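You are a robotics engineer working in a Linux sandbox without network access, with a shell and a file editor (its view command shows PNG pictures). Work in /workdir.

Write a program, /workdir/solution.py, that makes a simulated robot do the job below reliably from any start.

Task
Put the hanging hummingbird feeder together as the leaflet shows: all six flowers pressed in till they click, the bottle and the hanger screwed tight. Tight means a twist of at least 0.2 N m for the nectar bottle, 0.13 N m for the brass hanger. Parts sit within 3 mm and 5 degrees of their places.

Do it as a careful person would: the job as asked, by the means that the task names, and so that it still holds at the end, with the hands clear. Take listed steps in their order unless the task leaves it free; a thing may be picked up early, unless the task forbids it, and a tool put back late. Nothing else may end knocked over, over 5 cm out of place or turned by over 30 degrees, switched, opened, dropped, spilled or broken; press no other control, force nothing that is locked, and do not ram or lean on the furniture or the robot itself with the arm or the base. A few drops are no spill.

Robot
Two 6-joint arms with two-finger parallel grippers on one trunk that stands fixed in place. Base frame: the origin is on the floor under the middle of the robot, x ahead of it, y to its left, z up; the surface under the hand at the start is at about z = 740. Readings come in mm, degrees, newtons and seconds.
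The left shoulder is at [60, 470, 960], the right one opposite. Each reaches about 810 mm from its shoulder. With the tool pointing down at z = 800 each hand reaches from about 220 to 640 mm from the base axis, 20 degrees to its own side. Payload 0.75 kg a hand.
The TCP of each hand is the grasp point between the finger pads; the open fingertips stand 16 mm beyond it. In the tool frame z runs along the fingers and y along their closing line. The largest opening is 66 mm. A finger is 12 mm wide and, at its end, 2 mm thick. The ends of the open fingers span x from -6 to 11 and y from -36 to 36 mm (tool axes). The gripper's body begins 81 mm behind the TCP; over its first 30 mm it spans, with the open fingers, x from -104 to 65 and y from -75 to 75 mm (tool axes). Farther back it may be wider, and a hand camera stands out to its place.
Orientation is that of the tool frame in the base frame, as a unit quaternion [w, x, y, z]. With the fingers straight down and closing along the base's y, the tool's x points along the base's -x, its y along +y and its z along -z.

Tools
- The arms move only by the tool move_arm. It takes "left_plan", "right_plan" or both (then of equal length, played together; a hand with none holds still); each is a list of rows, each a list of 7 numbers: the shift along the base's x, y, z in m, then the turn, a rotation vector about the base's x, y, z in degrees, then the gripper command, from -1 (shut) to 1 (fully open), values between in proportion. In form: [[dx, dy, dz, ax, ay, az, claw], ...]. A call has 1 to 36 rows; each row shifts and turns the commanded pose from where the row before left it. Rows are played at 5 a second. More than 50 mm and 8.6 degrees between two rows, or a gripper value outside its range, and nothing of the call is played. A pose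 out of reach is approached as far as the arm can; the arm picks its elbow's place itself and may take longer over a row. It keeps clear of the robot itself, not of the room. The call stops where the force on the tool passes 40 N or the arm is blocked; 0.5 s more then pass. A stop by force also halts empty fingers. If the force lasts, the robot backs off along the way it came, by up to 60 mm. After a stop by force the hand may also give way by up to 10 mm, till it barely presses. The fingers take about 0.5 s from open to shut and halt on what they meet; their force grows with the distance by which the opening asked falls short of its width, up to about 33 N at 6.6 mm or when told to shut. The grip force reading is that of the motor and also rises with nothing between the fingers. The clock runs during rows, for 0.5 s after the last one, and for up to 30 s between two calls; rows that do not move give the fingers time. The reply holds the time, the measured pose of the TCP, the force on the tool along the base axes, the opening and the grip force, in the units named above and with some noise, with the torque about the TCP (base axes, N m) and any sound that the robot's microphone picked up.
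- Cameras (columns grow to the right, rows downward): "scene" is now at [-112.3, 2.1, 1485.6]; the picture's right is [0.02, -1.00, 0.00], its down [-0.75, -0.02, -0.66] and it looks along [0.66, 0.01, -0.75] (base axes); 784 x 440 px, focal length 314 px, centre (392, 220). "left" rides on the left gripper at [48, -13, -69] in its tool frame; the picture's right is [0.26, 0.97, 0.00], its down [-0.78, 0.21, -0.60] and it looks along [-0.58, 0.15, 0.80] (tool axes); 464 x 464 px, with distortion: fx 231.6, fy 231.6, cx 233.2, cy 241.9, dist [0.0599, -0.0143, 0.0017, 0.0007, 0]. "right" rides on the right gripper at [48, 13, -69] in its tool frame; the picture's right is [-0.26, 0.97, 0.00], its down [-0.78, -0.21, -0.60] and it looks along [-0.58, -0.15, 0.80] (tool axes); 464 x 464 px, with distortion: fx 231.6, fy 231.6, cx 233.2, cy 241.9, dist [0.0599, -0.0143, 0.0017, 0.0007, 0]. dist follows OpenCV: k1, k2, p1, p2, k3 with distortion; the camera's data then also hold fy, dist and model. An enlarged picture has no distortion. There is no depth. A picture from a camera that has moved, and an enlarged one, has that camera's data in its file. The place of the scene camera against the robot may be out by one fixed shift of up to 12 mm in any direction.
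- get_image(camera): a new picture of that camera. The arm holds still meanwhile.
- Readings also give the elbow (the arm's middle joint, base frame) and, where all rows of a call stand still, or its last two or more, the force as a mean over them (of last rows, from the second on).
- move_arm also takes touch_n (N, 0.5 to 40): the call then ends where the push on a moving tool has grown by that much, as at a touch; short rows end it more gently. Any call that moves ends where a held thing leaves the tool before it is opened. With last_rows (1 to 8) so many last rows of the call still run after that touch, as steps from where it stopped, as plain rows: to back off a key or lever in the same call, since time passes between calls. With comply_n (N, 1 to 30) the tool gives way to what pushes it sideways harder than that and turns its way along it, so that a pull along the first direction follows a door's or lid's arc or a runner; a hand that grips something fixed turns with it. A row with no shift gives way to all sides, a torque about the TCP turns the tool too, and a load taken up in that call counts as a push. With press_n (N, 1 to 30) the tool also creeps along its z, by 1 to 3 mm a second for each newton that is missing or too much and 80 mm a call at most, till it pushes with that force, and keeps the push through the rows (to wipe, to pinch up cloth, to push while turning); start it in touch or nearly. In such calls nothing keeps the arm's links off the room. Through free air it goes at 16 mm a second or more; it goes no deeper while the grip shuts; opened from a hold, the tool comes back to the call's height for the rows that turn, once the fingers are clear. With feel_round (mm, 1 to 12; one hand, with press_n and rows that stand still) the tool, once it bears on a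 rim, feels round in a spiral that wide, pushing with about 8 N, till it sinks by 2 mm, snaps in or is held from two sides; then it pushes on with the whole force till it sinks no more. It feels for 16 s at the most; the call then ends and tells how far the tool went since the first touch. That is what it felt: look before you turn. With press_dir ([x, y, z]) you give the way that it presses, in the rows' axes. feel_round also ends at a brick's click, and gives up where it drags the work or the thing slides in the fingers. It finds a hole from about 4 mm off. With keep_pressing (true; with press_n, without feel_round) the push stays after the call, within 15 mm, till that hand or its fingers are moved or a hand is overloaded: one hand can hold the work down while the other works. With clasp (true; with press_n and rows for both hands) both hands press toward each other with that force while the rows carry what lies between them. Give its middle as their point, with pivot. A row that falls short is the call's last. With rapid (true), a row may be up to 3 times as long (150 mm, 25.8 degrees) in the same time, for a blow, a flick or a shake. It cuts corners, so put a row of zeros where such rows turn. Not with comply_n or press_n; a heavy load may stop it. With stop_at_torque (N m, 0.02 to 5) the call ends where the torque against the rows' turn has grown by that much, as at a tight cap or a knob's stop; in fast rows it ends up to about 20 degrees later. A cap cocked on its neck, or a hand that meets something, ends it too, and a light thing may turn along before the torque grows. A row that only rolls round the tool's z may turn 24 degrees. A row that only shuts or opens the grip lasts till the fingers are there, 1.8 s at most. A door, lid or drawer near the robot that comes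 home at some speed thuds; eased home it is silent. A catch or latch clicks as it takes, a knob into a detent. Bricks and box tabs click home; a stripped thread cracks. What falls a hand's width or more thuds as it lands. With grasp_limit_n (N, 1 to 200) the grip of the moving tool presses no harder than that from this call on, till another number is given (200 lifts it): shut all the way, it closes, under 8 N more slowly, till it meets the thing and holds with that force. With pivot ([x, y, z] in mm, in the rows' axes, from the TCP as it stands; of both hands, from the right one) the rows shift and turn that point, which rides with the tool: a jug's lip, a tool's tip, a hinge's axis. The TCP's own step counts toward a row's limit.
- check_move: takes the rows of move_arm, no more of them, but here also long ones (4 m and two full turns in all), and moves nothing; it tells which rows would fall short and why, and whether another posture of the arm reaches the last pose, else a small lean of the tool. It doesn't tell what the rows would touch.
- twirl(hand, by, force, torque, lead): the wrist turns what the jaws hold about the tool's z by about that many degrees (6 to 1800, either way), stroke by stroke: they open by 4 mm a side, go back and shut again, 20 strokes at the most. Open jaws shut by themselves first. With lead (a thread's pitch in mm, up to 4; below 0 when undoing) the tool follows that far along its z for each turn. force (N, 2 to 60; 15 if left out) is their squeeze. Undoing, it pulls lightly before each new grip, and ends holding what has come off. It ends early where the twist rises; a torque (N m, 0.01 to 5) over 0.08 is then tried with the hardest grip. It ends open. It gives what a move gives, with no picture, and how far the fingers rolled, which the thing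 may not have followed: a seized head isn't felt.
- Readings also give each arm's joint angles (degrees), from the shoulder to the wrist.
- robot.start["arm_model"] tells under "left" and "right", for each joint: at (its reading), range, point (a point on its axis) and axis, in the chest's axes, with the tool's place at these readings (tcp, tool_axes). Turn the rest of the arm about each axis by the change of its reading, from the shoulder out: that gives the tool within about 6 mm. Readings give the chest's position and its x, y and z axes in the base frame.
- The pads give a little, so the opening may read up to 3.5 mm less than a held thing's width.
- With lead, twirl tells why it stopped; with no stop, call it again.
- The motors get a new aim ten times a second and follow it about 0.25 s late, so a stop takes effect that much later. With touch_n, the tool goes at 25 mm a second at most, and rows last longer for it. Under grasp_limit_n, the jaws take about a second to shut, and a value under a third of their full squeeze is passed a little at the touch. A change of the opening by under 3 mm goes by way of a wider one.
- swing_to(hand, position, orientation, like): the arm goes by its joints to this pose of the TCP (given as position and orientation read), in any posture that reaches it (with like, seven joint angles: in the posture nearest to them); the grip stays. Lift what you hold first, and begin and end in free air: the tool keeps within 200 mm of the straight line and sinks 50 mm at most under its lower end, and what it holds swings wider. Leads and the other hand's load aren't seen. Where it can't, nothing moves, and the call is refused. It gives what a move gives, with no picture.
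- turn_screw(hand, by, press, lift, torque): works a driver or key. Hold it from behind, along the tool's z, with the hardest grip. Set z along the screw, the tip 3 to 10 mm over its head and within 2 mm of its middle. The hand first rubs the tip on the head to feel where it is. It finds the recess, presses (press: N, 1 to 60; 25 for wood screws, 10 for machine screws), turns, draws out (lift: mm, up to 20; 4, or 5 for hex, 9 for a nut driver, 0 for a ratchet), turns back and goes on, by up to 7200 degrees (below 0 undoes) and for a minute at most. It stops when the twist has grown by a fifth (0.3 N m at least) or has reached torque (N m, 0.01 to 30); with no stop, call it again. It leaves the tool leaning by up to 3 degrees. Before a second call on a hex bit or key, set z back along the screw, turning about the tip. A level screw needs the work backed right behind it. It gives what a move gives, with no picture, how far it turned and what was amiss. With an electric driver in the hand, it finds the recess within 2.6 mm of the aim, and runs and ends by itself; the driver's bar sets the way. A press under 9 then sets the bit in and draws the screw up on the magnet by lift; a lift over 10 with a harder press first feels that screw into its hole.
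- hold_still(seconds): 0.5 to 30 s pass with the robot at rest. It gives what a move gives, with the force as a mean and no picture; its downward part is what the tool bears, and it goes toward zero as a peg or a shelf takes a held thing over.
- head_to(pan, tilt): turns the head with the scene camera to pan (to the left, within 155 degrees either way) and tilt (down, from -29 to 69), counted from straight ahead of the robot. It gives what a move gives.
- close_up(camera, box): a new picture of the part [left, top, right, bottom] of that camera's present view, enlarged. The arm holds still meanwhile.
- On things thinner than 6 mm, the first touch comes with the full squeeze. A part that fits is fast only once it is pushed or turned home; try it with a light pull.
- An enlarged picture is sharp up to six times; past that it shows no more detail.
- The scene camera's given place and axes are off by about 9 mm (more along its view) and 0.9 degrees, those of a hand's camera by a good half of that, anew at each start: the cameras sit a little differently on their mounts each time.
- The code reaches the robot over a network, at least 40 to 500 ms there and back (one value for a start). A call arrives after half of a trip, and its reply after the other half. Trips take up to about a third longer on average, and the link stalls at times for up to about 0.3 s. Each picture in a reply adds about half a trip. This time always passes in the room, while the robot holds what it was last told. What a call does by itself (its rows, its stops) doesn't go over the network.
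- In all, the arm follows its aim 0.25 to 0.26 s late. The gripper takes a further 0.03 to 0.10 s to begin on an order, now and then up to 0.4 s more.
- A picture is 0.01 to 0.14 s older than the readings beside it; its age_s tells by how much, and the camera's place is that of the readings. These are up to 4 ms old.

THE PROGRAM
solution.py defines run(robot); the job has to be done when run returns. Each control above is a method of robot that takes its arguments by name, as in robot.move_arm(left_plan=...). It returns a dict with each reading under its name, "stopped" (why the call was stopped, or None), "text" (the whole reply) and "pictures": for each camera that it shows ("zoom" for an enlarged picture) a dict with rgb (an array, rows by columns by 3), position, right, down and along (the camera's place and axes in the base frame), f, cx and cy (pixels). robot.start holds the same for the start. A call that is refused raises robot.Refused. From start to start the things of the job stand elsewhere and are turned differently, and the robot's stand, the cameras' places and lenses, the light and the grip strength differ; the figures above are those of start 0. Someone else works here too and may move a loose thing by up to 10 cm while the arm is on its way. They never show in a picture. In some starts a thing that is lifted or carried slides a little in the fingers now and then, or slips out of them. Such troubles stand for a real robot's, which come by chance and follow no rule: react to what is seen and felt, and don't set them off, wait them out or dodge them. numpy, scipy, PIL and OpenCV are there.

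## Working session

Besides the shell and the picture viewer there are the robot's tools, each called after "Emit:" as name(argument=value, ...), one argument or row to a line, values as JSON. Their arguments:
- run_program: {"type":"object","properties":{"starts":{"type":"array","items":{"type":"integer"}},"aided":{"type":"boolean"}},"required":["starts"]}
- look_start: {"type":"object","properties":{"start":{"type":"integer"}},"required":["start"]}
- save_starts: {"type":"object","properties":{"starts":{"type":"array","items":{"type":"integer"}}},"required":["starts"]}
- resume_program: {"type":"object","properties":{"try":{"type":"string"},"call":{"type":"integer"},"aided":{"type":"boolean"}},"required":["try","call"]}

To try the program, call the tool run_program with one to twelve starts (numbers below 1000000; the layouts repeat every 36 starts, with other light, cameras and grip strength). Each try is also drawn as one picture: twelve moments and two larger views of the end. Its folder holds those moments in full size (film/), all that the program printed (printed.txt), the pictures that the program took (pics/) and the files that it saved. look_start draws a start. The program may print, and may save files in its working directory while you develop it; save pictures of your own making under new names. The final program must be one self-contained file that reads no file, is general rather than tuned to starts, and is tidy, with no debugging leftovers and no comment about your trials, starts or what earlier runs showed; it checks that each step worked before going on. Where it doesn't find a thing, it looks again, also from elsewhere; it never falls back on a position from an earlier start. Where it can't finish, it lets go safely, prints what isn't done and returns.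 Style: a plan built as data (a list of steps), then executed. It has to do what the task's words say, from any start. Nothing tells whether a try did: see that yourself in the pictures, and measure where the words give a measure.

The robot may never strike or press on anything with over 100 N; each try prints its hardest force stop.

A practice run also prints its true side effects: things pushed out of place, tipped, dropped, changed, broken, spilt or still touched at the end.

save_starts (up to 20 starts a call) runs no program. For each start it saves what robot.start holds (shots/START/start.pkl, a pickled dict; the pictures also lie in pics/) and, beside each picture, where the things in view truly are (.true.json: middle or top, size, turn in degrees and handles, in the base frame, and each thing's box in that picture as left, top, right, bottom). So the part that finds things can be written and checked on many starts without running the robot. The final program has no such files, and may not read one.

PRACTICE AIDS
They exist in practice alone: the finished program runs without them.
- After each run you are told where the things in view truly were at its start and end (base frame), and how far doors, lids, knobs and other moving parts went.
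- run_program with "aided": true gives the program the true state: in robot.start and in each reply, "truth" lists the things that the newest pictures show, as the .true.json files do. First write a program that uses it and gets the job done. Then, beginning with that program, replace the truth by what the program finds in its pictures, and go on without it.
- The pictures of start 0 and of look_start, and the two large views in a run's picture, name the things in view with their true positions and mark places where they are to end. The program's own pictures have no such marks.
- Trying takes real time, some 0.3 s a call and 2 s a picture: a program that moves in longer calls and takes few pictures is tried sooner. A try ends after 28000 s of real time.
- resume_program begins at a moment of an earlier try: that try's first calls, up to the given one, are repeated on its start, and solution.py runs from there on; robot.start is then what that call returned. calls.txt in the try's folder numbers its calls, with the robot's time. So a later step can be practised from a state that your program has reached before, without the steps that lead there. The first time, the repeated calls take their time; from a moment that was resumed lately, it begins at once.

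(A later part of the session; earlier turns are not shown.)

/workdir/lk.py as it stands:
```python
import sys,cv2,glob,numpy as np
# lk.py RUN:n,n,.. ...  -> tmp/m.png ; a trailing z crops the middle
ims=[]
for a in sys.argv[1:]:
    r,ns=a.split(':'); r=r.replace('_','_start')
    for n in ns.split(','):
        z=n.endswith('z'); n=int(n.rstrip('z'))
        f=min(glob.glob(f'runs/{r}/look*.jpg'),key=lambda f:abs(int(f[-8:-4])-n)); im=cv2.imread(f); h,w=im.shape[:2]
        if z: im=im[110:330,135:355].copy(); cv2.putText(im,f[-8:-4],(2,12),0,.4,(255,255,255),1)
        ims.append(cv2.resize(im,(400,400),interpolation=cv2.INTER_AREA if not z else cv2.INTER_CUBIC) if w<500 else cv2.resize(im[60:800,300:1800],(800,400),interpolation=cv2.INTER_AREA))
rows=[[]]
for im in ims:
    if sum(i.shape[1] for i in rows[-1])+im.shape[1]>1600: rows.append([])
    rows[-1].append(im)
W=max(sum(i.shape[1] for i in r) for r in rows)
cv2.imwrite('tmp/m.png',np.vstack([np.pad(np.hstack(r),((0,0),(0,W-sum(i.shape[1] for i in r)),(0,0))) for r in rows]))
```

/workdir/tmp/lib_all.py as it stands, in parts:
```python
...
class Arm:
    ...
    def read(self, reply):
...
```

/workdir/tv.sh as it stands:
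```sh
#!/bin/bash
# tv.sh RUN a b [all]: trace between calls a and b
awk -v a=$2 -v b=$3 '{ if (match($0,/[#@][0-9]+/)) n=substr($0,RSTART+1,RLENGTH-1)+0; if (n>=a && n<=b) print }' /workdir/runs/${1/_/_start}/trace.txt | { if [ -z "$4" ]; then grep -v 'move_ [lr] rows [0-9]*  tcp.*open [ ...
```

View /workdir/tmp/m.png

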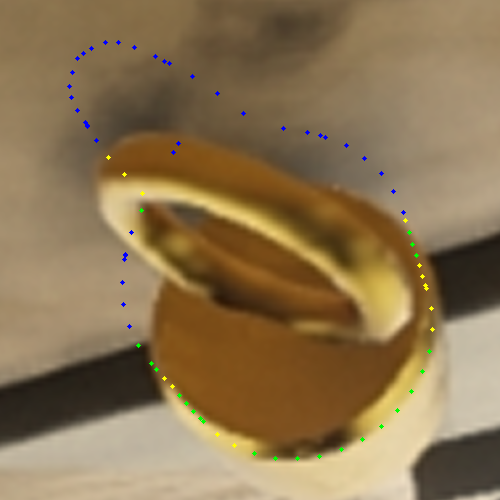

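```bash
cd /workdir && python3 lk.py 042_25:659 042_28:506 042_22:26 042_26:26 042_22:170z,175z 042_23:566 042_29:628; W=140 ./tv.sh 042_23 564 592 all | grep -v 'recover\|allow\|survey'; W=140 ./tv.sh 042_25 648 660 all;  W=140 ./tv.sh 042_29 600 680 | grep 'pick\|set_down\|TROUBLE'
```

```text
look#564 l RIN COV HAN FLO
#565 l rows 6 tcp [321,136.7,787.9] F [0,-1,1] T -0.02 open 66.0 
look#566 l RIN HAN
#567 l rows 2 tcp [321.4,136.9,787] F [1,-1,3] T -0.00 open 38.1 
#568 l rows 3 tcp [320,135.1,774.2] F [0,-1,1] T -0.00 open 38.1 
#569 l rows 3 tcp [320.8,135.1,759.4] F [0,-1,1] T 0.01 open 38.1 
#570 l rows 2 tcp [320.7,135.3,759.1] F [0,-1,6] T 0.01 open 24.8 
#571 l rows 5 tcp [322.7,135.2,797.5] F [-1,1,-2] T -0.00 open 0.0 
= TROUBLE @571 in screw_on: the hanger has slipped out of the fingers
let_go @571
put_away hanger @571
#572 l rows 2 tcp [323.2,134.6,799.2] F [1,-1,-2] T 0.02 open 12.1 
#573 l rows 6 tcp [323.2,135.8,842.7] F [0,1,-3] T -0.01 open 12.1 
#574 l rows 2 tcp [324.4,135,845] F [-1,1,-2] T -0.01 open 66.0 
#575 r rows 2 tcp [269.7,-534.6,1106.8] F [-1,-0,-1] T 0.03 open 66.0 
#576 l rows 23 tcp [269.8,534.2,1097.2] F [2,1,3] T 0.01 open 66.0 
look#584 s RIN BOT COV MOA han FLO FLO FLO FLO FLO
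screw_on hanger @584
examine hanger @584
pick hanger left spin 228 slant 0 cost 5 @584
#585 l rows 23 tcp [328.2,140.2,825.3] F [-2,2,0] T -0.05 open 66.0 
look#586 l RIN COV HAN FLO FLO
#587 l rows 5 tcp [327.7,137.1,787.7] F [1,-1,1] T -0.03 open 66.0 
look#588 l RIN HAN
#589 l rows 2 tcp [327.2,137.3,786.2] F [-1,1,0] T 0.00 open 38.1 
#590 l rows 3 tcp [328.5,138.3,772.9] F [-1,1,2] T -0.02 open 38.1 
#591 l rows 3 tcp [328.6,136.2,772.8] F [-0,0,1] T 0.02 open 38.1 
#592 l rows 3 tcp [331.1,135,760.1] F [-1,0,1] T -0.02 open 38.1 
#648 l rows 4 {p: 3} tcp [472.5,246.4,950.8] F [6,-5,18] T 0.06 open 24.1 left hand out of reach, approached as far as the arm can: row 1 (r
twist 3 0.06 rel 0/0
#649 l rows 4 {p: 3} tcp [472,245.9,950.8] F [5,-6,18] T 0.05 open 24.1 left hand out of reach, approached as far as the arm can: row 1 (row
twist 3 0.05 rel 0/0
#650 l rows 4 {p: 3} tcp [469.2,247,951.5] F [5,-4,16] T 0.01 open 24.1 left hand out of reach, approached as far as the arm can: row 1 (row
twist 3 0.01 rel 0/0
#651 l rows 4 {p: 3} tcp [468.7,246.3,951.5] F [8,-6,18] T 0.05 open 24.1 left hand out of reach, approached as far as the arm can: row 1 (r
twist 3 0.05 rel 0/0
#652 l rows 4 {p: 3} tcp [467.1,246.8,951.6] F [8,-6,19] T 0.04 open 24.1 left hand out of reach, approached as far as the arm can: row 1 (r
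twist 3 0.04 rel 0/0
#653 l rows 4 {p: 3} tcp [465.3,247.8,951.6] F [9,-7,18] T -0.01 open 24.1 left hand out of reach, approached as far as the arm can: row 1 (
twist 3 -0.01 rel 0/0
#654 l rows 4 {p: 3} tcp [464.4,247,951.6] F [2,-4,19] T 0.03 open 24.1 left hand out of reach, approached as far as the arm can: row 1 (row
twist 3 0.03 rel 0/0
height 9.0 entry 12.5 true ?
#655 l rows 4 {p: 1} tcp [464.4,247.2,951.7] F [0,-3,15] T 0.00 open 24.1 left hand out of reach, approached as far as the arm can: row 1 (r
release hanger bottle @655
#656 l rows 2 tcp [464,245.8,951.7] F [2,-2,0] T -0.01 open 36.2 left hand out of reach, approached as far as the arm can: row 1 (row 1: joi
#657 l rows 5 tcp [498.5,238.1,958.4] F [3,-3,4] T -0.01 open 36.9 
regrip hanger left @657
#658 l rows 32 tcp [500.7,244.1,959.6] F [3,2,1] T -0.08 open 65.5 
look#659 l rin bot moa han
= TROUBLE @659 in regrip: the hanger is not where it was
recover @659
let_go @659
#660 l rows 2 tcp [500.7,244.5,959.3] F [1,2,2] T -0.10 open 65.5 
pick moat right spin 168 slant -34 cost 12 @615
= TROUBLE @628 in hover: the moat cannot be brought to its place as it is held
set_down moat @631
pick moat left spin 168 slant 0 cost 1 @651
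pick hanger left spin 144 slant 0 cost 8 @677
```

View /workdir/tmp/m.png

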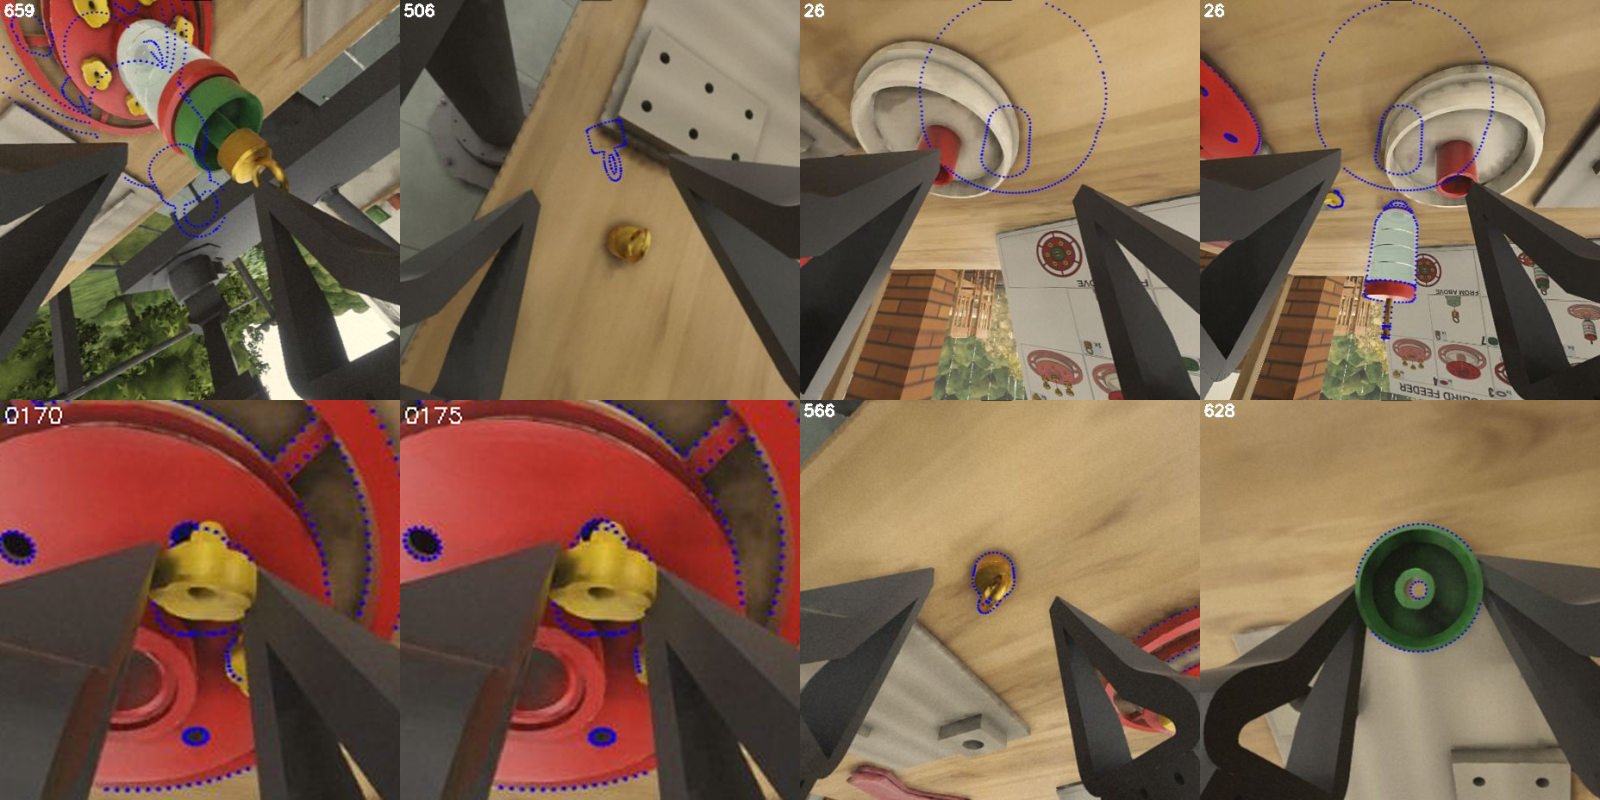

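```bash
cd /workdir && W=330 ./tv.sh 042_25 586 650 all | grep -v '^twist' | awk 'NR<=200' | cut -c1-250 | awk '/out of reach/{n++; if(n>3) next} {print}' | tail -42; grep -c 'out of reach, appr' runs/042_start*/trace.txt | cut -c15-; W=150 ./tv.sh 042_25 660 804 | grep 'pick\|stroke\|height\|TROUBLE\|confirm\|reach' | cut -c1-130 | head -30
```

```text
aside hanger @601
#602 l rows 3 tcp [493.2,249.2,960.9] F [0,1,-3] T 0.02 open 24.3 
hover hanger @602
#603 l rows 14 tcp [494,250.1,987] F [3,-2,-0] T -0.02 open 24.3 
look#604 l RIN MOA HAN*
#605 l rows 8 tcp [491.7,250.3,969.7] F [4,-1,-1] T 0.02 open 24.3 
look#606 l RIN MOA HAN*
#607 l rows 5 tcp [488.8,249.3,957.2] F [-0,0,3] T 0.02 open 24.3 
#608 l rows 3 tcp [491,250.5,959.1] F [-3,2,-2] T -0.03 open 24.3 
look#609 l RIN MOA HAN*
#610 l rows 20 {p: 3} tcp [493.1,249.6,958.7] F [-3,1,1] T 0.06 open 24.3 
height 16.4 entry 12.5 true ?
aside hanger @610
#611 l rows 36 {p: 5, feel: 3} tcp [493.5,250.3,957.9] F [-3,-0,4] T 0.01 open 24.1 the left went: [-0.9, 0.9, -1]
look#612 l RIN HAN*
aside hanger @612
height 15.3 entry 12.5 true ?
#613 l rows 3 tcp [495.3,254.1,965.6] F [2,-1,-2] T 0.08 open 24.3 
hover hanger @613
#614 l rows 14 tcp [492,250.4,982.8] F [-4,1,-2] T -0.06 open 24.1 
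look#615 l RIN HAN*
#616 l rows 4 tcp [492.5,252.2,967.5] F [-1,1,-1] T 0.00 open 24.3 
look#617 l RIN MOA HAN*
#618 l rows 3 tcp [490.3,251.7,960] F [1,-0,1] T -0.03 open 24.3 
#619 l rows 3 tcp [493,252,960.1] F [0,-0,1] T -0.01 open 24.3 
look#620 l RIN MOA HAN*
#621 l rows 20 {p: 3} tcp [494,250.6,958.3] F [-4,2,8] T 0.00 open 24.1 
height 15.2 entry 12.5 true ?
aside hanger @621
#622 l rows 36 {p: 5, feel: 3} tcp [489.3,250.9,949.6] F [-2,0,1] T 0.05 open 24.1 the left went: [-4.7, 0.2, -8.6] stopped in row 36: it sank and bears again, or is held from two sides
look#623 l RIN MOA HAN*
aside hanger @623
height 7.2 entry 12.5 true ?
stroke hanger @623
#624 l rows 4 {p: 3} tcp [493.3,254,948.9] F [-3,3,6] T 0.08 open 24.3 
#625 l rows 4 {p: 7.5} tcp [493.5,254,948.6] F [-4,4,7] T 0.05 open 24.1 
#626 l rows 3 {p: 7.5} tcp [495.7,254,948.1] F [-8,5,12] T 0.09 open 24.1 
#627 l rows 4 {p: 3} tcp [500.2,253.6,948.4] F [-0,0,4] T 0.04 open 24.1 
#628 l rows 4 {p: 3} tcp [498.9,246.7,948.5] F [-4,-2,4] T 0.04 open 24.1 
#629 l rows 4 {p: 3} tcp [501,244.3,948.8] F [-12,2,6] T 0.01 open 24.1 left hand out of reach, approached as far as the arm can: row 2 (row 2: joint 5 at its end (1 is at the shoulder); short by 9.0 mm and 8.0 degrees)
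#630 l rows 4 {p: 3} tcp [501.6,243.9,948.5] F [-13,3,8] T 0.06 open 24.1 left hand out of reach, approached as far as the arm can: row 1 (row 1: joint 5 at its end (1 is at the shoulder); short by 7.0 mm and 7.0 degrees)
#631 l rows 4 {p: 3} tcp [498.3,245.3,949] F [9,-5,15] T 0.00 open 24.3 left hand out of reach, approached as far as the arm can: row 1 (row 1: joint 5 at its end (1 is at the shoulder); short by 7.0 mm and 7.0 degrees)
20/trace.txt:0
21/trace.txt:0
22/trace.txt:0
23/trace.txt:0
24/trace.txt:0
25/trace.txt:28
26/trace.txt:0
27/trace.txt:0
28/trace.txt:1
29/trace.txt:0
30/trace.txt:0
31/trace.txt:0
pick hanger left spin 204 slant 0 cost 1 @672
stroke hanger @681
height 4.8 entry 12.5 true ?
pick hanger left spin 204 slant 0 cost 1 @692
stroke hanger @699
height 3.3 entry 12.5 true ?
pick hanger left spin 204 slant 0 cost 1 @715
stroke hanger @721
height 2.3 entry 12.5 true ?
pick hanger left spin 204 slant 0 cost 1 @737
stroke hanger @744
height 0.6 entry 12.5 true ?
pick hanger left spin 204 slant 0 cost 1 @760
stroke hanger @766
height -0.1 entry 12.5 true ?
pick hanger left spin 204 slant 0 cost 1 @782
stroke hanger @788
height -9.4 entry 12.5 true ?
confirm hanger left @798
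height -0.1 entry 12.5 true ?
```

```bash
cd /workdir && W=130 ./tv.sh 042_25 574 602 all | grep -v '^aside'; W=130 ./tv.sh 042_25 786 804 all | grep -v '^twist'; python3 lk.py 042_25:594,601,609,612,620,623,799,674; python3 - <<'EOF'
import re
L=open('runs/042_start25/calls.txt').read().split('\n'); print(L[628])
EOF
grep -h 'out of reach, appr' runs/042_start28/trace.txt | cut -c1-250; for r in runs/042_start*; do echo -n "${r#runs/042_start}: "; awk '/^lower_in hanger/{f=1} /^stroke hanger/{f=0} f&&/^ *height/{printf "%s | ", $2} f&&/feel_round/{printf "F "}' $r/trace.txt; echo; done
```

```text
#574 l rows 5 tcp [349.4,88.6,797.8] F [-0,-2,-3] T 0.03 open 25.0 
look#575 l RIN HAN*
lower_in hanger @575
hover hanger @575
#576 l rows 36 tcp [499.1,239.8,1023.5] F [2,-2,-3] T 0.00 open 25.0 
#577 l rows 3 tcp [498.5,241.7,981] F [3,-2,0] T -0.00 open 25.0 
look#578 l RIN BOT MOA HAN*
#579 l rows 3 tcp [496.8,244.8,979.8] F [6,-3,0] T 0.02 open 25.0 
#580 l rows 3 tcp [494.7,247.2,972.6] F [1,-1,1] T -0.01 open 25.0 
#581 l rows 3 tcp [496.3,247.8,969] F [-3,1,-0] T 0.01 open 25.0 
look#582 l RIN BOT COV MOA HAN*
#583 l rows 3 tcp [497.7,245.2,966.1] F [0,0,1] T 0.02 open 25.0 
#584 l rows 3 tcp [495.9,246.8,965.4] F [-1,0,0] T -0.01 open 25.0 
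#585 l rows 3 tcp [496.3,248.1,965.3] F [-3,1,-1] T -0.05 open 25.0 
#586 l rows 3 tcp [499.2,246.3,964.9] F [2,-2,1] T -0.03 open 25.0 
look#587 l RIN BOT COV MOA HAN*
#588 l rows 20 {p: 3} tcp [498.4,244.9,956.7] F [-2,0,3] T 0.01 open 24.7 
height 9.6 entry 12.5 true ?
#589 l rows 3 tcp [497.2,245.8,969.4] F [-2,1,-3] T 0.03 open 24.7 
hover hanger @589
#590 l rows 3 tcp [496.8,247,983.4] F [-2,0,-3] T 0.02 open 24.7 
look#591 l RIN BOT COV MOA han*
#592 l rows 3 tcp [495.3,247.2,970.5] F [6,-3,-1] T 0.01 open 24.7 
#593 l rows 3 tcp [496.2,249.7,970.7] F [4,-2,-1] T -0.01 open 24.7 
look#594 l RIN BOT COV MOA han*
#595 l rows 7 tcp [493.4,249,966.1] F [4,-2,-1] T -0.00 open 24.7 
#596 l rows 3 tcp [493,250.1,966.3] F [4,-2,-1] T 0.00 open 24.7 
#597 l rows 3 tcp [493.7,249.9,966.6] F [3,-2,-1] T -0.03 open 24.7 
look#598 l RIN COV MOA HAN*
#599 l rows 20 {p: 3} tcp [494.5,249.6,958.1] F [1,-1,2] T 0.01 open 24.7 
height 13.6 entry 12.5 true ?
#600 l rows 36 {p: 5, feel: 3} tcp [492.6,248.8,950] F [-2,1,4] T 0.01 open 24.3 the left went: [-2, -1.3, -8.3] stopped in row 31
look#601 l RIN COV MOA han*
#602 l rows 3 tcp [493.2,249.2,960.9] F [0,1,-3] T 0.02 open 24.3 
hover hanger @602
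#786 l rows 3 tcp [473.3,226.8,957.8] F [0,-0,1] T -0.00 open 38.0 
#787 l rows 3 tcp [472.8,226.9,945.8] F [1,-1,2] T -0.00 open 38.0 
#788 l rows 2 tcp [472,226,944.9] F [-1,0,5] T 0.03 open 24.7 
stroke hanger @788
#789 l rows 4 {p: 7.5} tcp [472.1,225.9,944.8] F [-1,-0,12] T 0.02 open 24.7 
#790 l rows 3 {p: 7.5} tcp [472.2,226.2,944.7] F [-4,2,6] T 0.03 open 24.7 
#791 l rows 4 {p: 3} tcp [473.2,226.9,944.2] F [-2,2,3] T 0.24 open 25.2 
#792 l rows 4 {p: 7.5} tcp [473.6,226.8,944] F [-1,2,12] T 0.15 open 25.0 
#793 l rows 3 {p: 7.5} tcp [474,226.6,941.5] F [-3,2,7] T 0.14 open 25.4 
#794 l rows 4 {p: 10.0} tcp [474.1,226.5,941.4] F [-3,2,13] T 0.12 open 25.4 
#795 l rows 3 {p: 10.0} tcp [474.1,226,934.8] F [-3,1,10] T 0.01 open 24.7 
height -9.4 entry 12.5 true ?
#796 l rows 4 {p: 1} tcp [473.9,225.9,934.9] F [-4,3,4] T -0.02 open 24.7 
release hanger bottle @796
#797 l rows 2 tcp [473.5,225.9,932.5] F [-2,2,0] T 0.01 open 35.5 
#798 l rows 5 tcp [474.2,224.6,960.4] F [-1,1,-2] T 0.03 open 35.6 
after rel 0/0
confirm hanger left @798
look#799 l RIN BOT COV MOA HAN flo flo flo flo
height -0.1 entry 12.5 true ?
= hanger ok 541-799 ?
CHECKPOINT 799 flower
press_home flower @799
clicks @799
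clicks @799
clicks @799
clicks @799
clicks @799
clicks @799
clicks @799
= flower ok 799-799 ? ? ? ? ? ?
let_go @799
#800 l rows 2 tcp [474.8,224.9,963.2] F [-2,1,-1] T -0.01 open 47.5 
#801 l rows 6 tcp [478.1,222.6,1001.5] F [-5,3,-2] T 0.00 open 47.5 
#802 l rows 2 tcp [478.4,222.3,1001.7] F [-1,1,0] T 0.01 open 65.5 
#803 r rows 2 tcp [268.4,-533.4,1109.6] F [0,0,-0] T 0.01 open 66.1 
#804 l rows 21 tcp [270.6,541.4,1103.1] F [3,1,2] T -0.00 open 65.5 
= left []
629 1320.9 s move_arm
    #487 move_ l rows 28  tcp [469.8,217.8,1020.9] F [1.0,0.0,-2.0] T -0.06 open 49.2 left hand out of reach, approached as far as the arm can: row 22 (row 22: joint 5 at its end (1 is at the shoulder); short by 5.0 mm and 2.0 degrees)
20: 
21: 9.1 | F 3.8 | 
22: 4.3 | 4.7 | 
23: 10.1 | F 3.9 | 
24: 
25: 9.6 | 13.6 | F 16.4 | F 15.3 | 15.2 | F 7.2 | 
26: 12.6 | F 4.2 | 
27: 11.7 | F 5.0 | 
28: 3.5 | 4.1 | 
29: 4.3 | 4.4 | 
30: 3.9 | 4.0 | 
31: 3.7 | 3.5 | 
```

View /workdir/tmp/m.png

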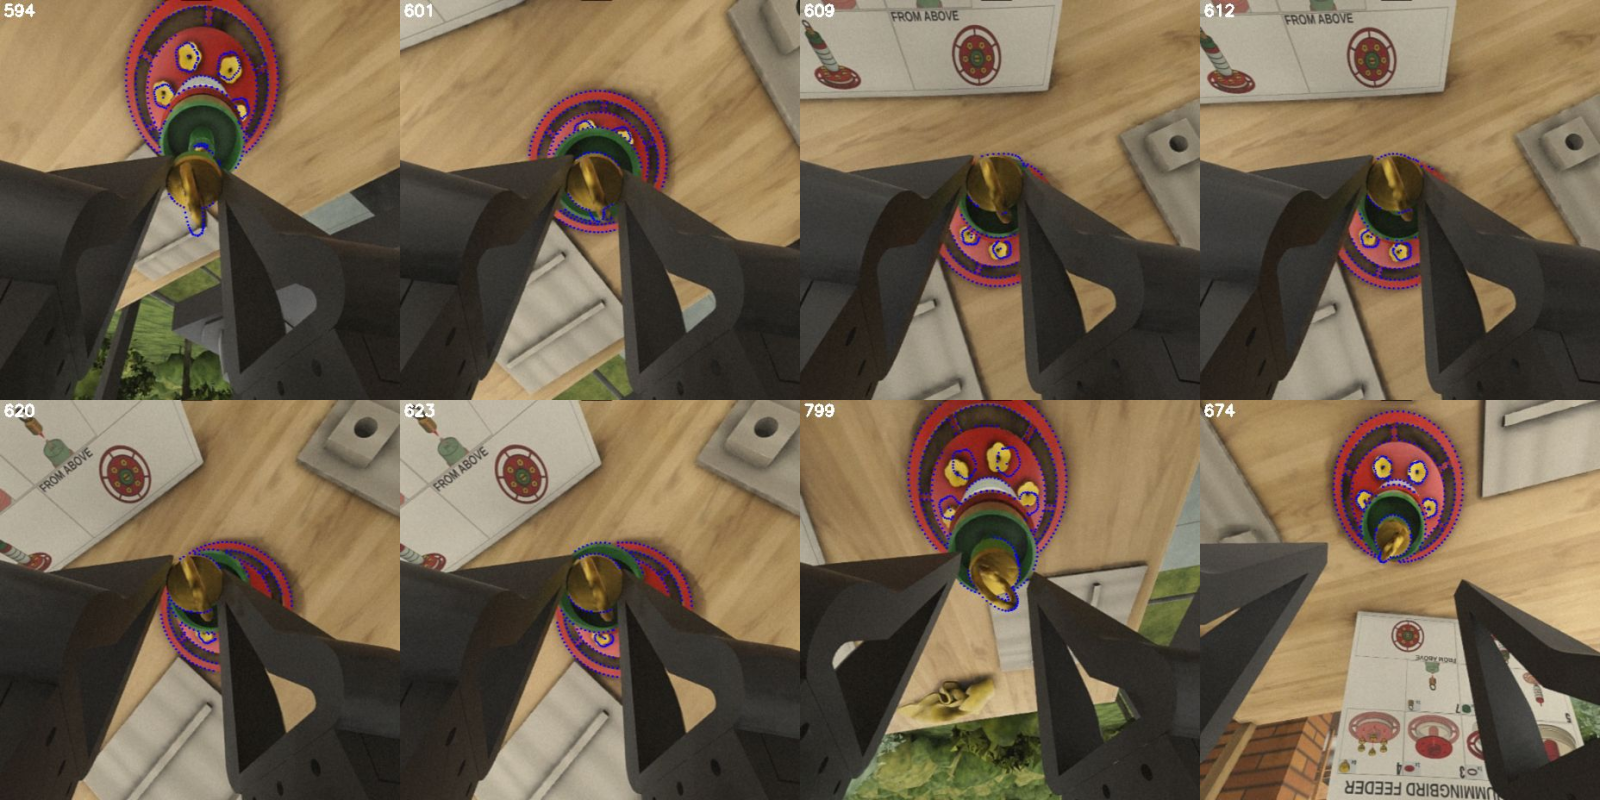

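```bash
cd /workdir && wc -l src/*.py && cat src/h_plan.py
```

```text
   150 src/a_geom.py
   104 src/b_shape.py
    62 src/c_parts.py
   247 src/d_view.py
   104 src/e_belief.py
   160 src/f_arm.py
   454 src/g_world.py
   338 src/h_plan.py
   249 src/i_skills.py
   343 src/j_job.py
  2211 total


# ------------------------------------------------------------------ planning

class Trouble(Exception):
    """A step did not go as it should; it may be tried again after a new look."""


@functools.cache
def gripper_points(opening):
    """Points on the skin of the hand in the tool frame, and the berth that each should be given."""
    fingers = [(x, side * (opening / 2 + y), 16 - back)
               for back in (0, 4, 8, 12, 17, 23, 30, 38, 47, 57, 68, 80) for side in (-1, 1)
               for x in np.linspace(max(-2.2 - 0.36 * back, -28), min(7.6 + 0.21 * back, 28), 4)
               for y in np.linspace(0, min(2.3 + 0.42 * back, 36), 3)]
    camera = [(x, y, z) for x, z in ((38, -76), (47, -69), (56, -63), (65, -75), (65, -95)) for y in range(-28, 29, 14)]
    rail = grid(np.linspace(-38, 38, 5), np.linspace(-75, 75, 11), (-81, -115)).reshape(-1, 3)
    bracket = grid(np.linspace(-104, -50, 4), np.linspace(-36, 36, 5), (-81, -115, -150)).reshape(-1, 3)
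    wrist = grid((-45, 0, 45), (-45, 0, 45), (-150, -185, -220)).reshape(-1, 3)
    points = np.r_[fingers, camera, rail, bracket, wrist]
    return points, np.clip((-points[:, 2] - 20) / 10, 0, 5)


def grasp_frame(kind, spin, slant, side=1):
    """The tool in a part's frame, the fingers slanted against its axis."""
    radius, height = kind.grip
    height -= kind.sag * abs(np.sin(np.radians(slant)))
    bite = kind.bite + 3 * abs(np.sin(np.radians(slant)))
    tip = FINGERTIP * (not kind.screwed, 1, 1)
    return pose(axes=about_z(spin)) @ pose((0, side * radius, height), about_y(180 - slant)) @ pose(UP * bite - tip)


class Grasp(NamedTuple):
    cost: float
    arm: Arm
    frame: np.ndarray  # the tool in the part's frame
    spin: float
    slant: float
    pinch: np.ndarray  # the point of the part that comes between the fingers
    width: float
    opening: float
    sunk: float = 0.0  # how far the fingertips have to go into a hole


class Goal(NamedTuple):
    """Where a part is to go at any turn about its axis, the slant allowed, and a cost of the tool's pose."""
    frame: np.ndarray
    slant: float
    liking: Callable = lambda arm, tool: 0.0

    def frames(self, height=4.0):
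        return [self.frame @ pose(UP * height, about_z(angle)) for angle in range(0, 360, 15)]


class Move(NamedTuple):
    """A grasp of a part, and where it is to be set down unless it can go straight to its goal."""
    cost: float
    part: Part = None
    grasp: Grasp = None
    stop: np.ndarray = None


NO_MOVE = Move(np.inf)


class Planner:
    """Chooses grasps, places and paths that are in reach and clear of everything known."""

    TILTS = (0, 12, -12, 24, -24, 34, -34, 39, -39, 44, -44, 49, -49, 54, 60, 70, 80, 90)

    def __init__(self, world):
        self.world, self.site, self.fitter, self.ignored, self.failed = world, None, None, None, []

    # clearance

    def obstacles(self, but=None):
        return [(part.shape, inv(part.frame())) for part in self.world.parts
                if part is not but and part is not self.ignored and not isinstance(part.root(), Arm)]

    def gaps(self, points, berth, obstacles):
        """The least distance of these points from each thing nearby."""
        gaps = [(points[:, 2] - berth).min() - TABLE, (self.world.wall_distance(points) - berth).min()]
        low = points[:, 2] - berth < TABLE + 125
        if low.any():
            gaps += [(slab.distance(points[low]) - berth[low]).min() for slab in [ROBOT_DECK, *self.world.slabs]]
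        for shape, into in obstacles:
            local = apply(into, points)
            near = ((local - shape.middle) ** 2).sum(1) < (shape.extent + berth + 30) ** 2
            if near.any():
                gaps.append((shape.distance(local[near]) - berth[near]).min())
        return np.array(gaps)

    def arm_gaps(self, arm, tool, opening, obstacles):
        points, berth = gripper_points(round(opening))
        shoulder, elbow, wrist = arm.kinematics.links(arm.kinematics.joints(tool))
        links = np.r_[np.linspace(shoulder, elbow, 8)[4:], np.linspace(elbow, wrist, 8)[1:]]
        return self.gaps(np.r_[apply(tool, points), links], np.r_[berth, [38] * len(links)], obstacles)

    def strain(self, arm, tool, kind):
        """The cost of a posture; infinite out of reach. The shoulder lifts a heavy part only with the wrist near."""
        slack = min(arm.slack(tool), arm.slack(shifted(tool, 25 * UP)) + 2)
        if slack < 0.5:
            return np.inf
        slant = angle_between(tool[:3, 2], -UP)
        q = arm.kinematics.joints(tool)
        shoulder, _, wrist = arm.kinematics.links(q)
        stretch = kind.heavy * max(0.0, norm((wrist - shoulder)[:2]) - 480)
        return max(0.0, 20 - slack) + 15 * max(0.0, 6 - slack) + 0.3 * slant + 0.02 * abs(q[5]) + 0.8 * stretch

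    def crowding(self, arm, tool, opening, obstacles):
        """The cost of the things close to a pose of the hand; infinite if it would touch."""
        gaps = self.arm_gaps(arm, tool, opening, obstacles)
        return np.inf if gaps.min() < 0.3 else 0.5 * (np.clip(7 - gaps, 0, 7) ** 2).sum()

    def grudge(self, tool):
        """The cost of a pose like those in which the hand has just failed to take a part."""
        return 25 * sum(norm((tool - old)[:3, 3]) < 15 and abs(tool[:3, 1] @ old[:3, 1]) > 0.85 for old in self.failed)

    # grasps

    def grasps(self, part):
        """The best way to take a part where it lies, for each arm and slant."""
        kind, frame, obstacles = part.kind, part.frame(), self.obstacles()
        up, tilt, solid = frame[2, :3], tilt_of(frame), not kind.grip[0]
        if 15 < tilt < 165:
            spins = [(heading(-way * up) + roll, way * tilt) for way in (1, -1) for roll in (0, 14, -14, 28, -28)]
        else:
            spins = [(spin, 0 if tilt < 90 else 180) for spin in np.arange(0, 360, 12)]
        hull = apply(frame, part.shape.hull)
        rim, grasps = float(self.world.floor(part.middle()[None], 14)[0]), []
        in_hole = any((hole.aside(hull) < 3).all() for hole in self.world.holes)
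        for arm, lean, side in itertools.product(self.world.arms.values(), self.TILTS, (1,) if solid else (1, -1)):
            options, best = [], {}
            raises = kind.bite * np.array([0, 0.8, 1.6])[:1 + solid * ((abs(lean) > 30) + (abs(lean) > 40))]
            for (spin, slope), higher in itertools.product(spins, raises):
                slant = wrap(slope + lean)
                grasp = grasp_frame(kind, spin, slant, side)
                tip = apply(frame @ grasp, FINGER_EDGE[:3] * (1, 0, 1))[:, 2].min()
                lack = max(higher, hull[:, 2].min() + 2.5 - tip) * solid
                grasp, sunk = shifted(grasp, up * lack), max(0.0, rim + 1 - tip - lack) * in_hole
                strain = self.strain(arm, frame @ grasp, kind) + self.grudge(frame @ grasp)
                options.append((strain + 3 * lack + 5 * sunk, spin, slant, grasp, sunk))
            options.sort(key=lambda option: option[0])
            for (strain, spin, slant, grasp, sunk), gap in itertools.product(options, (6, 3.5)):
                cost, opening = strain + 3 * (6 - gap), min(WIDE_OPEN, kind.width + 2 * gap)
                limit, tool = best[slant].cost if slant in best else np.inf, shifted(frame @ grasp, UP * sunk)
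                if cost < limit and (cost := cost + self.crowding(arm, tool, opening, obstacles)) < limit:
                    pinch = about_z(spin) @ (0, side * kind.grip[0], kind.grip[1])
                    best[slant] = Grasp(cost, arm, grasp, spin, slant, pinch, kind.width, opening, sunk)
            grasps += best.values()
        return sorted(grasps, key=lambda grasp: grasp.cost)

    def grasps_by_ends(self, part):
        """Ways to take a short lying part by its two ends, which serve only to bring it nearer."""
        frame, obstacles, grasps = part.frame(), self.obstacles(), []
        hull, tilt, along = apply(frame, part.shape.hull), tilt_of(frame), about_z(heading(frame[:3, 2]))[:, 0]
        ends = (hull - part.middle()) @ along
        width, pinch = np.ptp(ends), part.middle() + along * (ends.max() + ends.min()) / 2
        yaws = (70, 90, 110, -70, -90, -110) if 30 < tilt < 150 and width < 45 else ()
        for arm, slant, yaw in itertools.product(self.world.arms.values(), (24, 34, 44, 49), yaws):
            tool = pose(pinch, pointing_down(heading(along) + yaw, slant)) @ pose(7 * UP - FINGERTIP)
            tip = apply(tool, FINGER_EDGE[:3] * (1, 0, 1))[:, 2].min()
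            tool = shifted(tool, UP * max(0.0, hull[:, 2].min() + 2.5 - tip))
            cost = self.strain(arm, tool, part.kind) + self.grudge(tool) + abs(abs(yaw) - 90)
            if cost < np.inf and (cost := cost + self.crowding(arm, tool, width + 16, obstacles)) < np.inf:
                grasps.append(Grasp(cost, arm, inv(frame) @ tool, heading(-frame[2, :3]), tilt + slant,
                                    apply(inv(frame), pinch), width, width + 16))
        return sorted(grasps, key=lambda grasp: grasp.cost)

    def placing(self, part, arm, grasp, frames, liking=lambda arm, tool: 0.0, limit=np.inf):
        """The cheapest of these poses of a held part, as (cost, pose); grasp is the tool in its frame."""
        obstacles, best = self.obstacles(part), (np.inf, None)
        options = [(self.strain(arm, frame @ grasp, part.kind) + liking(arm, frame @ grasp), frame) for frame in frames]
        for strain, frame in sorted(options, key=lambda option: option[0]):
            if strain < limit:
                cost = strain + self.crowding(arm, frame @ grasp, min(WIDE_OPEN, part.kind.width + 8), obstacles)
                if cost < limit:
                    best, limit = (cost, frame), cost
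        return best

    def direct(self, part, grasps, goal):
        """The best grasp that serves both to pick the part and to bring it to its goal."""
        best = NO_MOVE
        for grasp in grasps:
            cost = grasp.cost + 0.5 * abs(grasp.slant)
            if abs(grasp.slant) <= goal.slant and cost < best.cost:
                cost += self.placing(part, grasp.arm, grasp.frame, goal.frames(), goal.liking)[0]
                best = Move(cost, part, grasp) if cost < best.cost else best
        return best

    # places on the table

    def room_at(self, spots, part, radius, ignore=()):
        """How much room is left round a circle at each of these spots."""
        room = np.full(len(spots), np.inf)
        for slab in self.world.slabs:
            rise = slab.top[2, 3] - spots[:, 2]
            span = radius if rise.max() > 10 else min(radius, part.shape.radius + 14)
            room = np.minimum(room, np.where(rise > 1, slab.aside(spots) - span + 6, np.inf))
        for other in self.world.parts:
            if other is not part and other not in ignore and not isinstance(other.root(), Arm):
                reach = other.shape.radius if tilt_of(other.frame()) < 15 else other.shape.extent
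                room = np.minimum(room, norm(spots[:, :2] - other.middle()[:2], axis=1) - reach - radius)
        return room

    def free_spots(self, part, radius, ignore=()):
        """Level places with that much room, each with the room that is left over."""
        spots, foot = MAP[::4, ::4].reshape(-1, 3).copy(), part.shape.radius + 8
        spots[:, 2] = self.world.floor(spots)
        level = (self.world.floor(spots, foot) == self.world.floor(spots, -foot)) & (spots[:, 2] < TABLE + 10)
        room = np.minimum(self.room_at(spots, part, radius, ignore), self.world.room[::4, ::4].ravel() - radius)
        return spots[level & (room > 0)], room[level & (room > 0)]

    def can_be_stood(self, part, frame):
        """Whether the fitting hand could come at a part that lies like this from the side of its top."""
        tool = shifted(frame @ grasp_frame(part.kind, heading(frame[2, :3]), 50 - tilt_of(frame)), 20 * UP)
        return (self.strain(self.fitter, tool, part.kind) < 30
                and self.arm_gaps(self.fitter, tool, WIDE_OPEN, self.obstacles(part)).min() > 8)

    def relay(self, part, grasps, away=None):
        """A move to a place where the fitting hand can take the part: upright, or else lying so that it can be stood."""
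        spots, room = self.free_spots(part, part.shape.radius + 14)
        reach = norm(spots[:, :2] - self.fitter.kinematics.shoulder[:2], axis=1)
        costs = (np.clip(reach - 490, 0, None) * 0.3 + np.clip(reach - 560, 0, None) + np.clip(270 - reach, 0, None)
                 + 0.4 * np.clip(45 - room, 0, None) + 0.02 * norm(spots - part.middle(), axis=1))
        keep_off = 125 + part.shape.radius + 60 * (part.shape.height > 100)
        for place in [self.site] + [away] * (away is not None):
            costs += 5 * np.clip(keep_off - norm(spots[:, :2] - place[:2], axis=1), 0, None)
        best, tilt = NO_MOVE, tilt_of(part.frame())
        leans = [(lean, 2 * lean) for lean in (0, 12, 24) if lean <= part.kind.rights]
        leans += [(90, 150)] * (tilt > 150) + [(tilt, 100 + tilt)] * (tilt > 30)
        for (lean, extra), grasp in itertools.product(leans, grasps):
            lean *= np.sign(grasp.slant)
            slope = abs(grasp.slant - lean)
            if slope > (50 if part.shape.height < 100 else 90):
                continue
            span = norm(spots[:, :2] - grasp.arm.kinematics.shoulder[:2], axis=1)
            within = np.flatnonzero(span < 580 + 200 * np.sin(np.radians(slope)))
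            for index in within[np.argsort(costs[within])][:48:4]:
                cost = grasp.cost + extra + costs[index]
                if cost + 0.3 * slope < best.cost:
                    rest = self.world.lowered(part.shape, pose(spots[index], about_y(lean) @ about_z(-grasp.spin)))
                    frames = [pose(rest[:3, 3], about_z(yaw) @ rest[:3, :3]) for yaw in range(0, 360, 15)]
                    if abs(lean) > 30:
                        frames = [frame for frame in frames[::2] if self.can_be_stood(part, frame)]
                    more, frame = self.placing(part, grasp.arm, grasp.frame, frames, limit=best.cost - cost)
                    best = Move(cost + more, part, grasp, frame) if more < np.inf else best
        return best

    def move_toward(self, part, goal):
        """The next move that brings a part to its goal or nearer to it."""
        grasps = self.grasps(part)
        move = self.direct(part, grasps, goal)
        upright = self.placing(part, self.fitter, grasp_frame(part.kind, 0, 0), goal.frames(), goal.liking)[0]
        if move.cost > upright + 70:
            relay = self.relay(part, grasps)
            if relay.cost + upright + 70 < move.cost:
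                before, after = (norm(at[:2, 3] - self.fitter.kinematics.shoulder[:2]) for at in (part.frame(), relay.stop))
                return relay if after < max(575, before - 40) or tilt_of(part.frame()) > 15 else move
        return move if move.part else self.relay(part, self.grasps_by_ends(part))

    def unblock(self, part, goal):
        """A move of the loose part that stands in the way of this one."""
        others = [other for other in self.world.parts if other is not part and not other.fitted]
        for other in sorted(others, key=lambda other: norm(other.middle() - part.middle()) - 2 * other.shape.extent):
            self.ignored = other
            freed = self.move_toward(part, goal).part
            self.ignored = None
            if freed and (move := self.relay(other, self.grasps(other), part.middle())).part:
                return move
        return NO_MOVE

    def in_the_way(self, part, sites):
        """Whether a small part would be under the ring at these sites, or too near it to be taken."""
        hull = apply(part.frame(), part.shape.hull[::5])
        return norm(sites[:, None, :2] - hull[:, :2], axis=2).min(1) < 97 + 30 * (tilt_of(part.frame()) > 60)

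    def choose_site(self, basin):
        """The place for the feeder, with room for the ring, and the hand that will fit the parts."""
        small = [part for part in self.world.parts if part.shape.radius < 30]
        spots, room = self.free_spots(basin, 100, small)
        here = basin.frame()[None, :3, 3]
        spots, room = np.r_[here, spots], np.r_[self.room_at(here, basin, 94, small), room]
        costs = 0.3 * np.clip(30 - room, 0, None) + 0.1 * norm(spots - here, axis=1)
        costs[0] += -25 + 40 * max(0.0, -room[0]) + 200 * (tilt_of(basin.frame()) > 3)
        for part in small:
            costs += 60 * self.in_the_way(part, spots)
        costs += np.clip(170 - self.world.wall_distance(spots), 0, None)
        options = []
        for arm in self.world.arms.values():
            reach = norm(spots[:, :2] - arm.kinematics.shoulder[:2], axis=1)
            total = costs + np.clip(reach - 490, 0, None) * 0.6 + np.clip(reach - 535, 0, None) * 5
            total += np.clip(260 - reach, 0, None) + 0.4 * sum(
                max(0.0, norm((part.middle() - arm.kinematics.shoulder)[:2]) - 700)
                for part in self.world.parts if part.shape.radius > 60)
            options.append((total.min(), arm, spots[total.argmin()]))
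        _, self.fitter, self.site = min(options, key=lambda option: option[0])

    # views and paths

    def viewpoint(self, part, used):
        """An arm and a pose of its tool from which a part shows from the side, along none of the used lines of sight."""
        middle, axis, obstacles, best = part.middle(), part.frame()[:3, 2], self.obstacles(part), (np.inf, None, None)
        for arm, bearing, distance in itertools.product(self.world.arms.values(), range(0, 360, 20), (270, 350)):
            sight, axes = about_z(bearing) @ (0.85, 0, -0.53), pointing_down(bearing)
            tool = pose(middle - distance * sight - axes @ arm.camera()[:3, 3], axes)
            cost = self.strain(arm, tool, part.kind) + 60 * abs(sight @ axis) + 0.1 * distance
            cost += 0.04 * norm((tool - arm.tool())[:3, 3]) + 80 * sum(sight @ other > 0.75 for other in used)
            if cost < best[0] and self.arm_gaps(arm, tool, WIDE_OPEN, obstacles).min() > 20:
                ray = middle - np.outer(np.arange(24, distance, 10), sight)
                cost += 10 * max(0.0, -self.gaps(ray, np.full(len(ray), 13), obstacles).min())
                best = (cost, arm, tool) if cost < best[0] else best
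        return best[1:]

    def route(self, arm, goal, berth=22.0, elbow=36.0):
        """Joint readings for a way up, across and down to a pose, no higher than need be, the elbow well bent."""
        start, obstacles = arm.tool(), self.obstacles()
        cargo = [apply(inv(start) @ part.frame(), part.shape.hull) for part in self.world.parts if part.root() is arm]
        best = (-np.inf, None)
        for first, last in sorted(itertools.product(range(0, 281, 35), repeat=2), key=sum):
            ends = [shifted(start, UP * first), shifted(goal, UP * last)]
            if any(rise and end[2, 3] > 1130 for rise, end in zip((first, last), ends)):
                continue
            up = arm.line(start, ends[0], 25, elbow=elbow) if first else [arm.q]
            over = arm.kinematics.limited(arm.joints(ends[1]), elbow)
            across, least = arm.arc(up[-1], over), np.inf
            for q in across[:-1]:
                tool = arm.tool(q)
                gaps = [self.arm_gaps(arm, tool, max(arm.opening, arm.claw), obstacles)]
                gaps += [self.gaps(apply(tool, hull), np.zeros(len(hull)), obstacles) for hull in cargo]
                least = min(least, np.concatenate(gaps).min())
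                if least <= best[0]:
                    break
            if least > best[0]:
                best = (least + 1, up + across + (arm.line(ends[1], goal, 25, elbow=elbow) if last else []))
            if least > berth:
                break
        return best[1]
```

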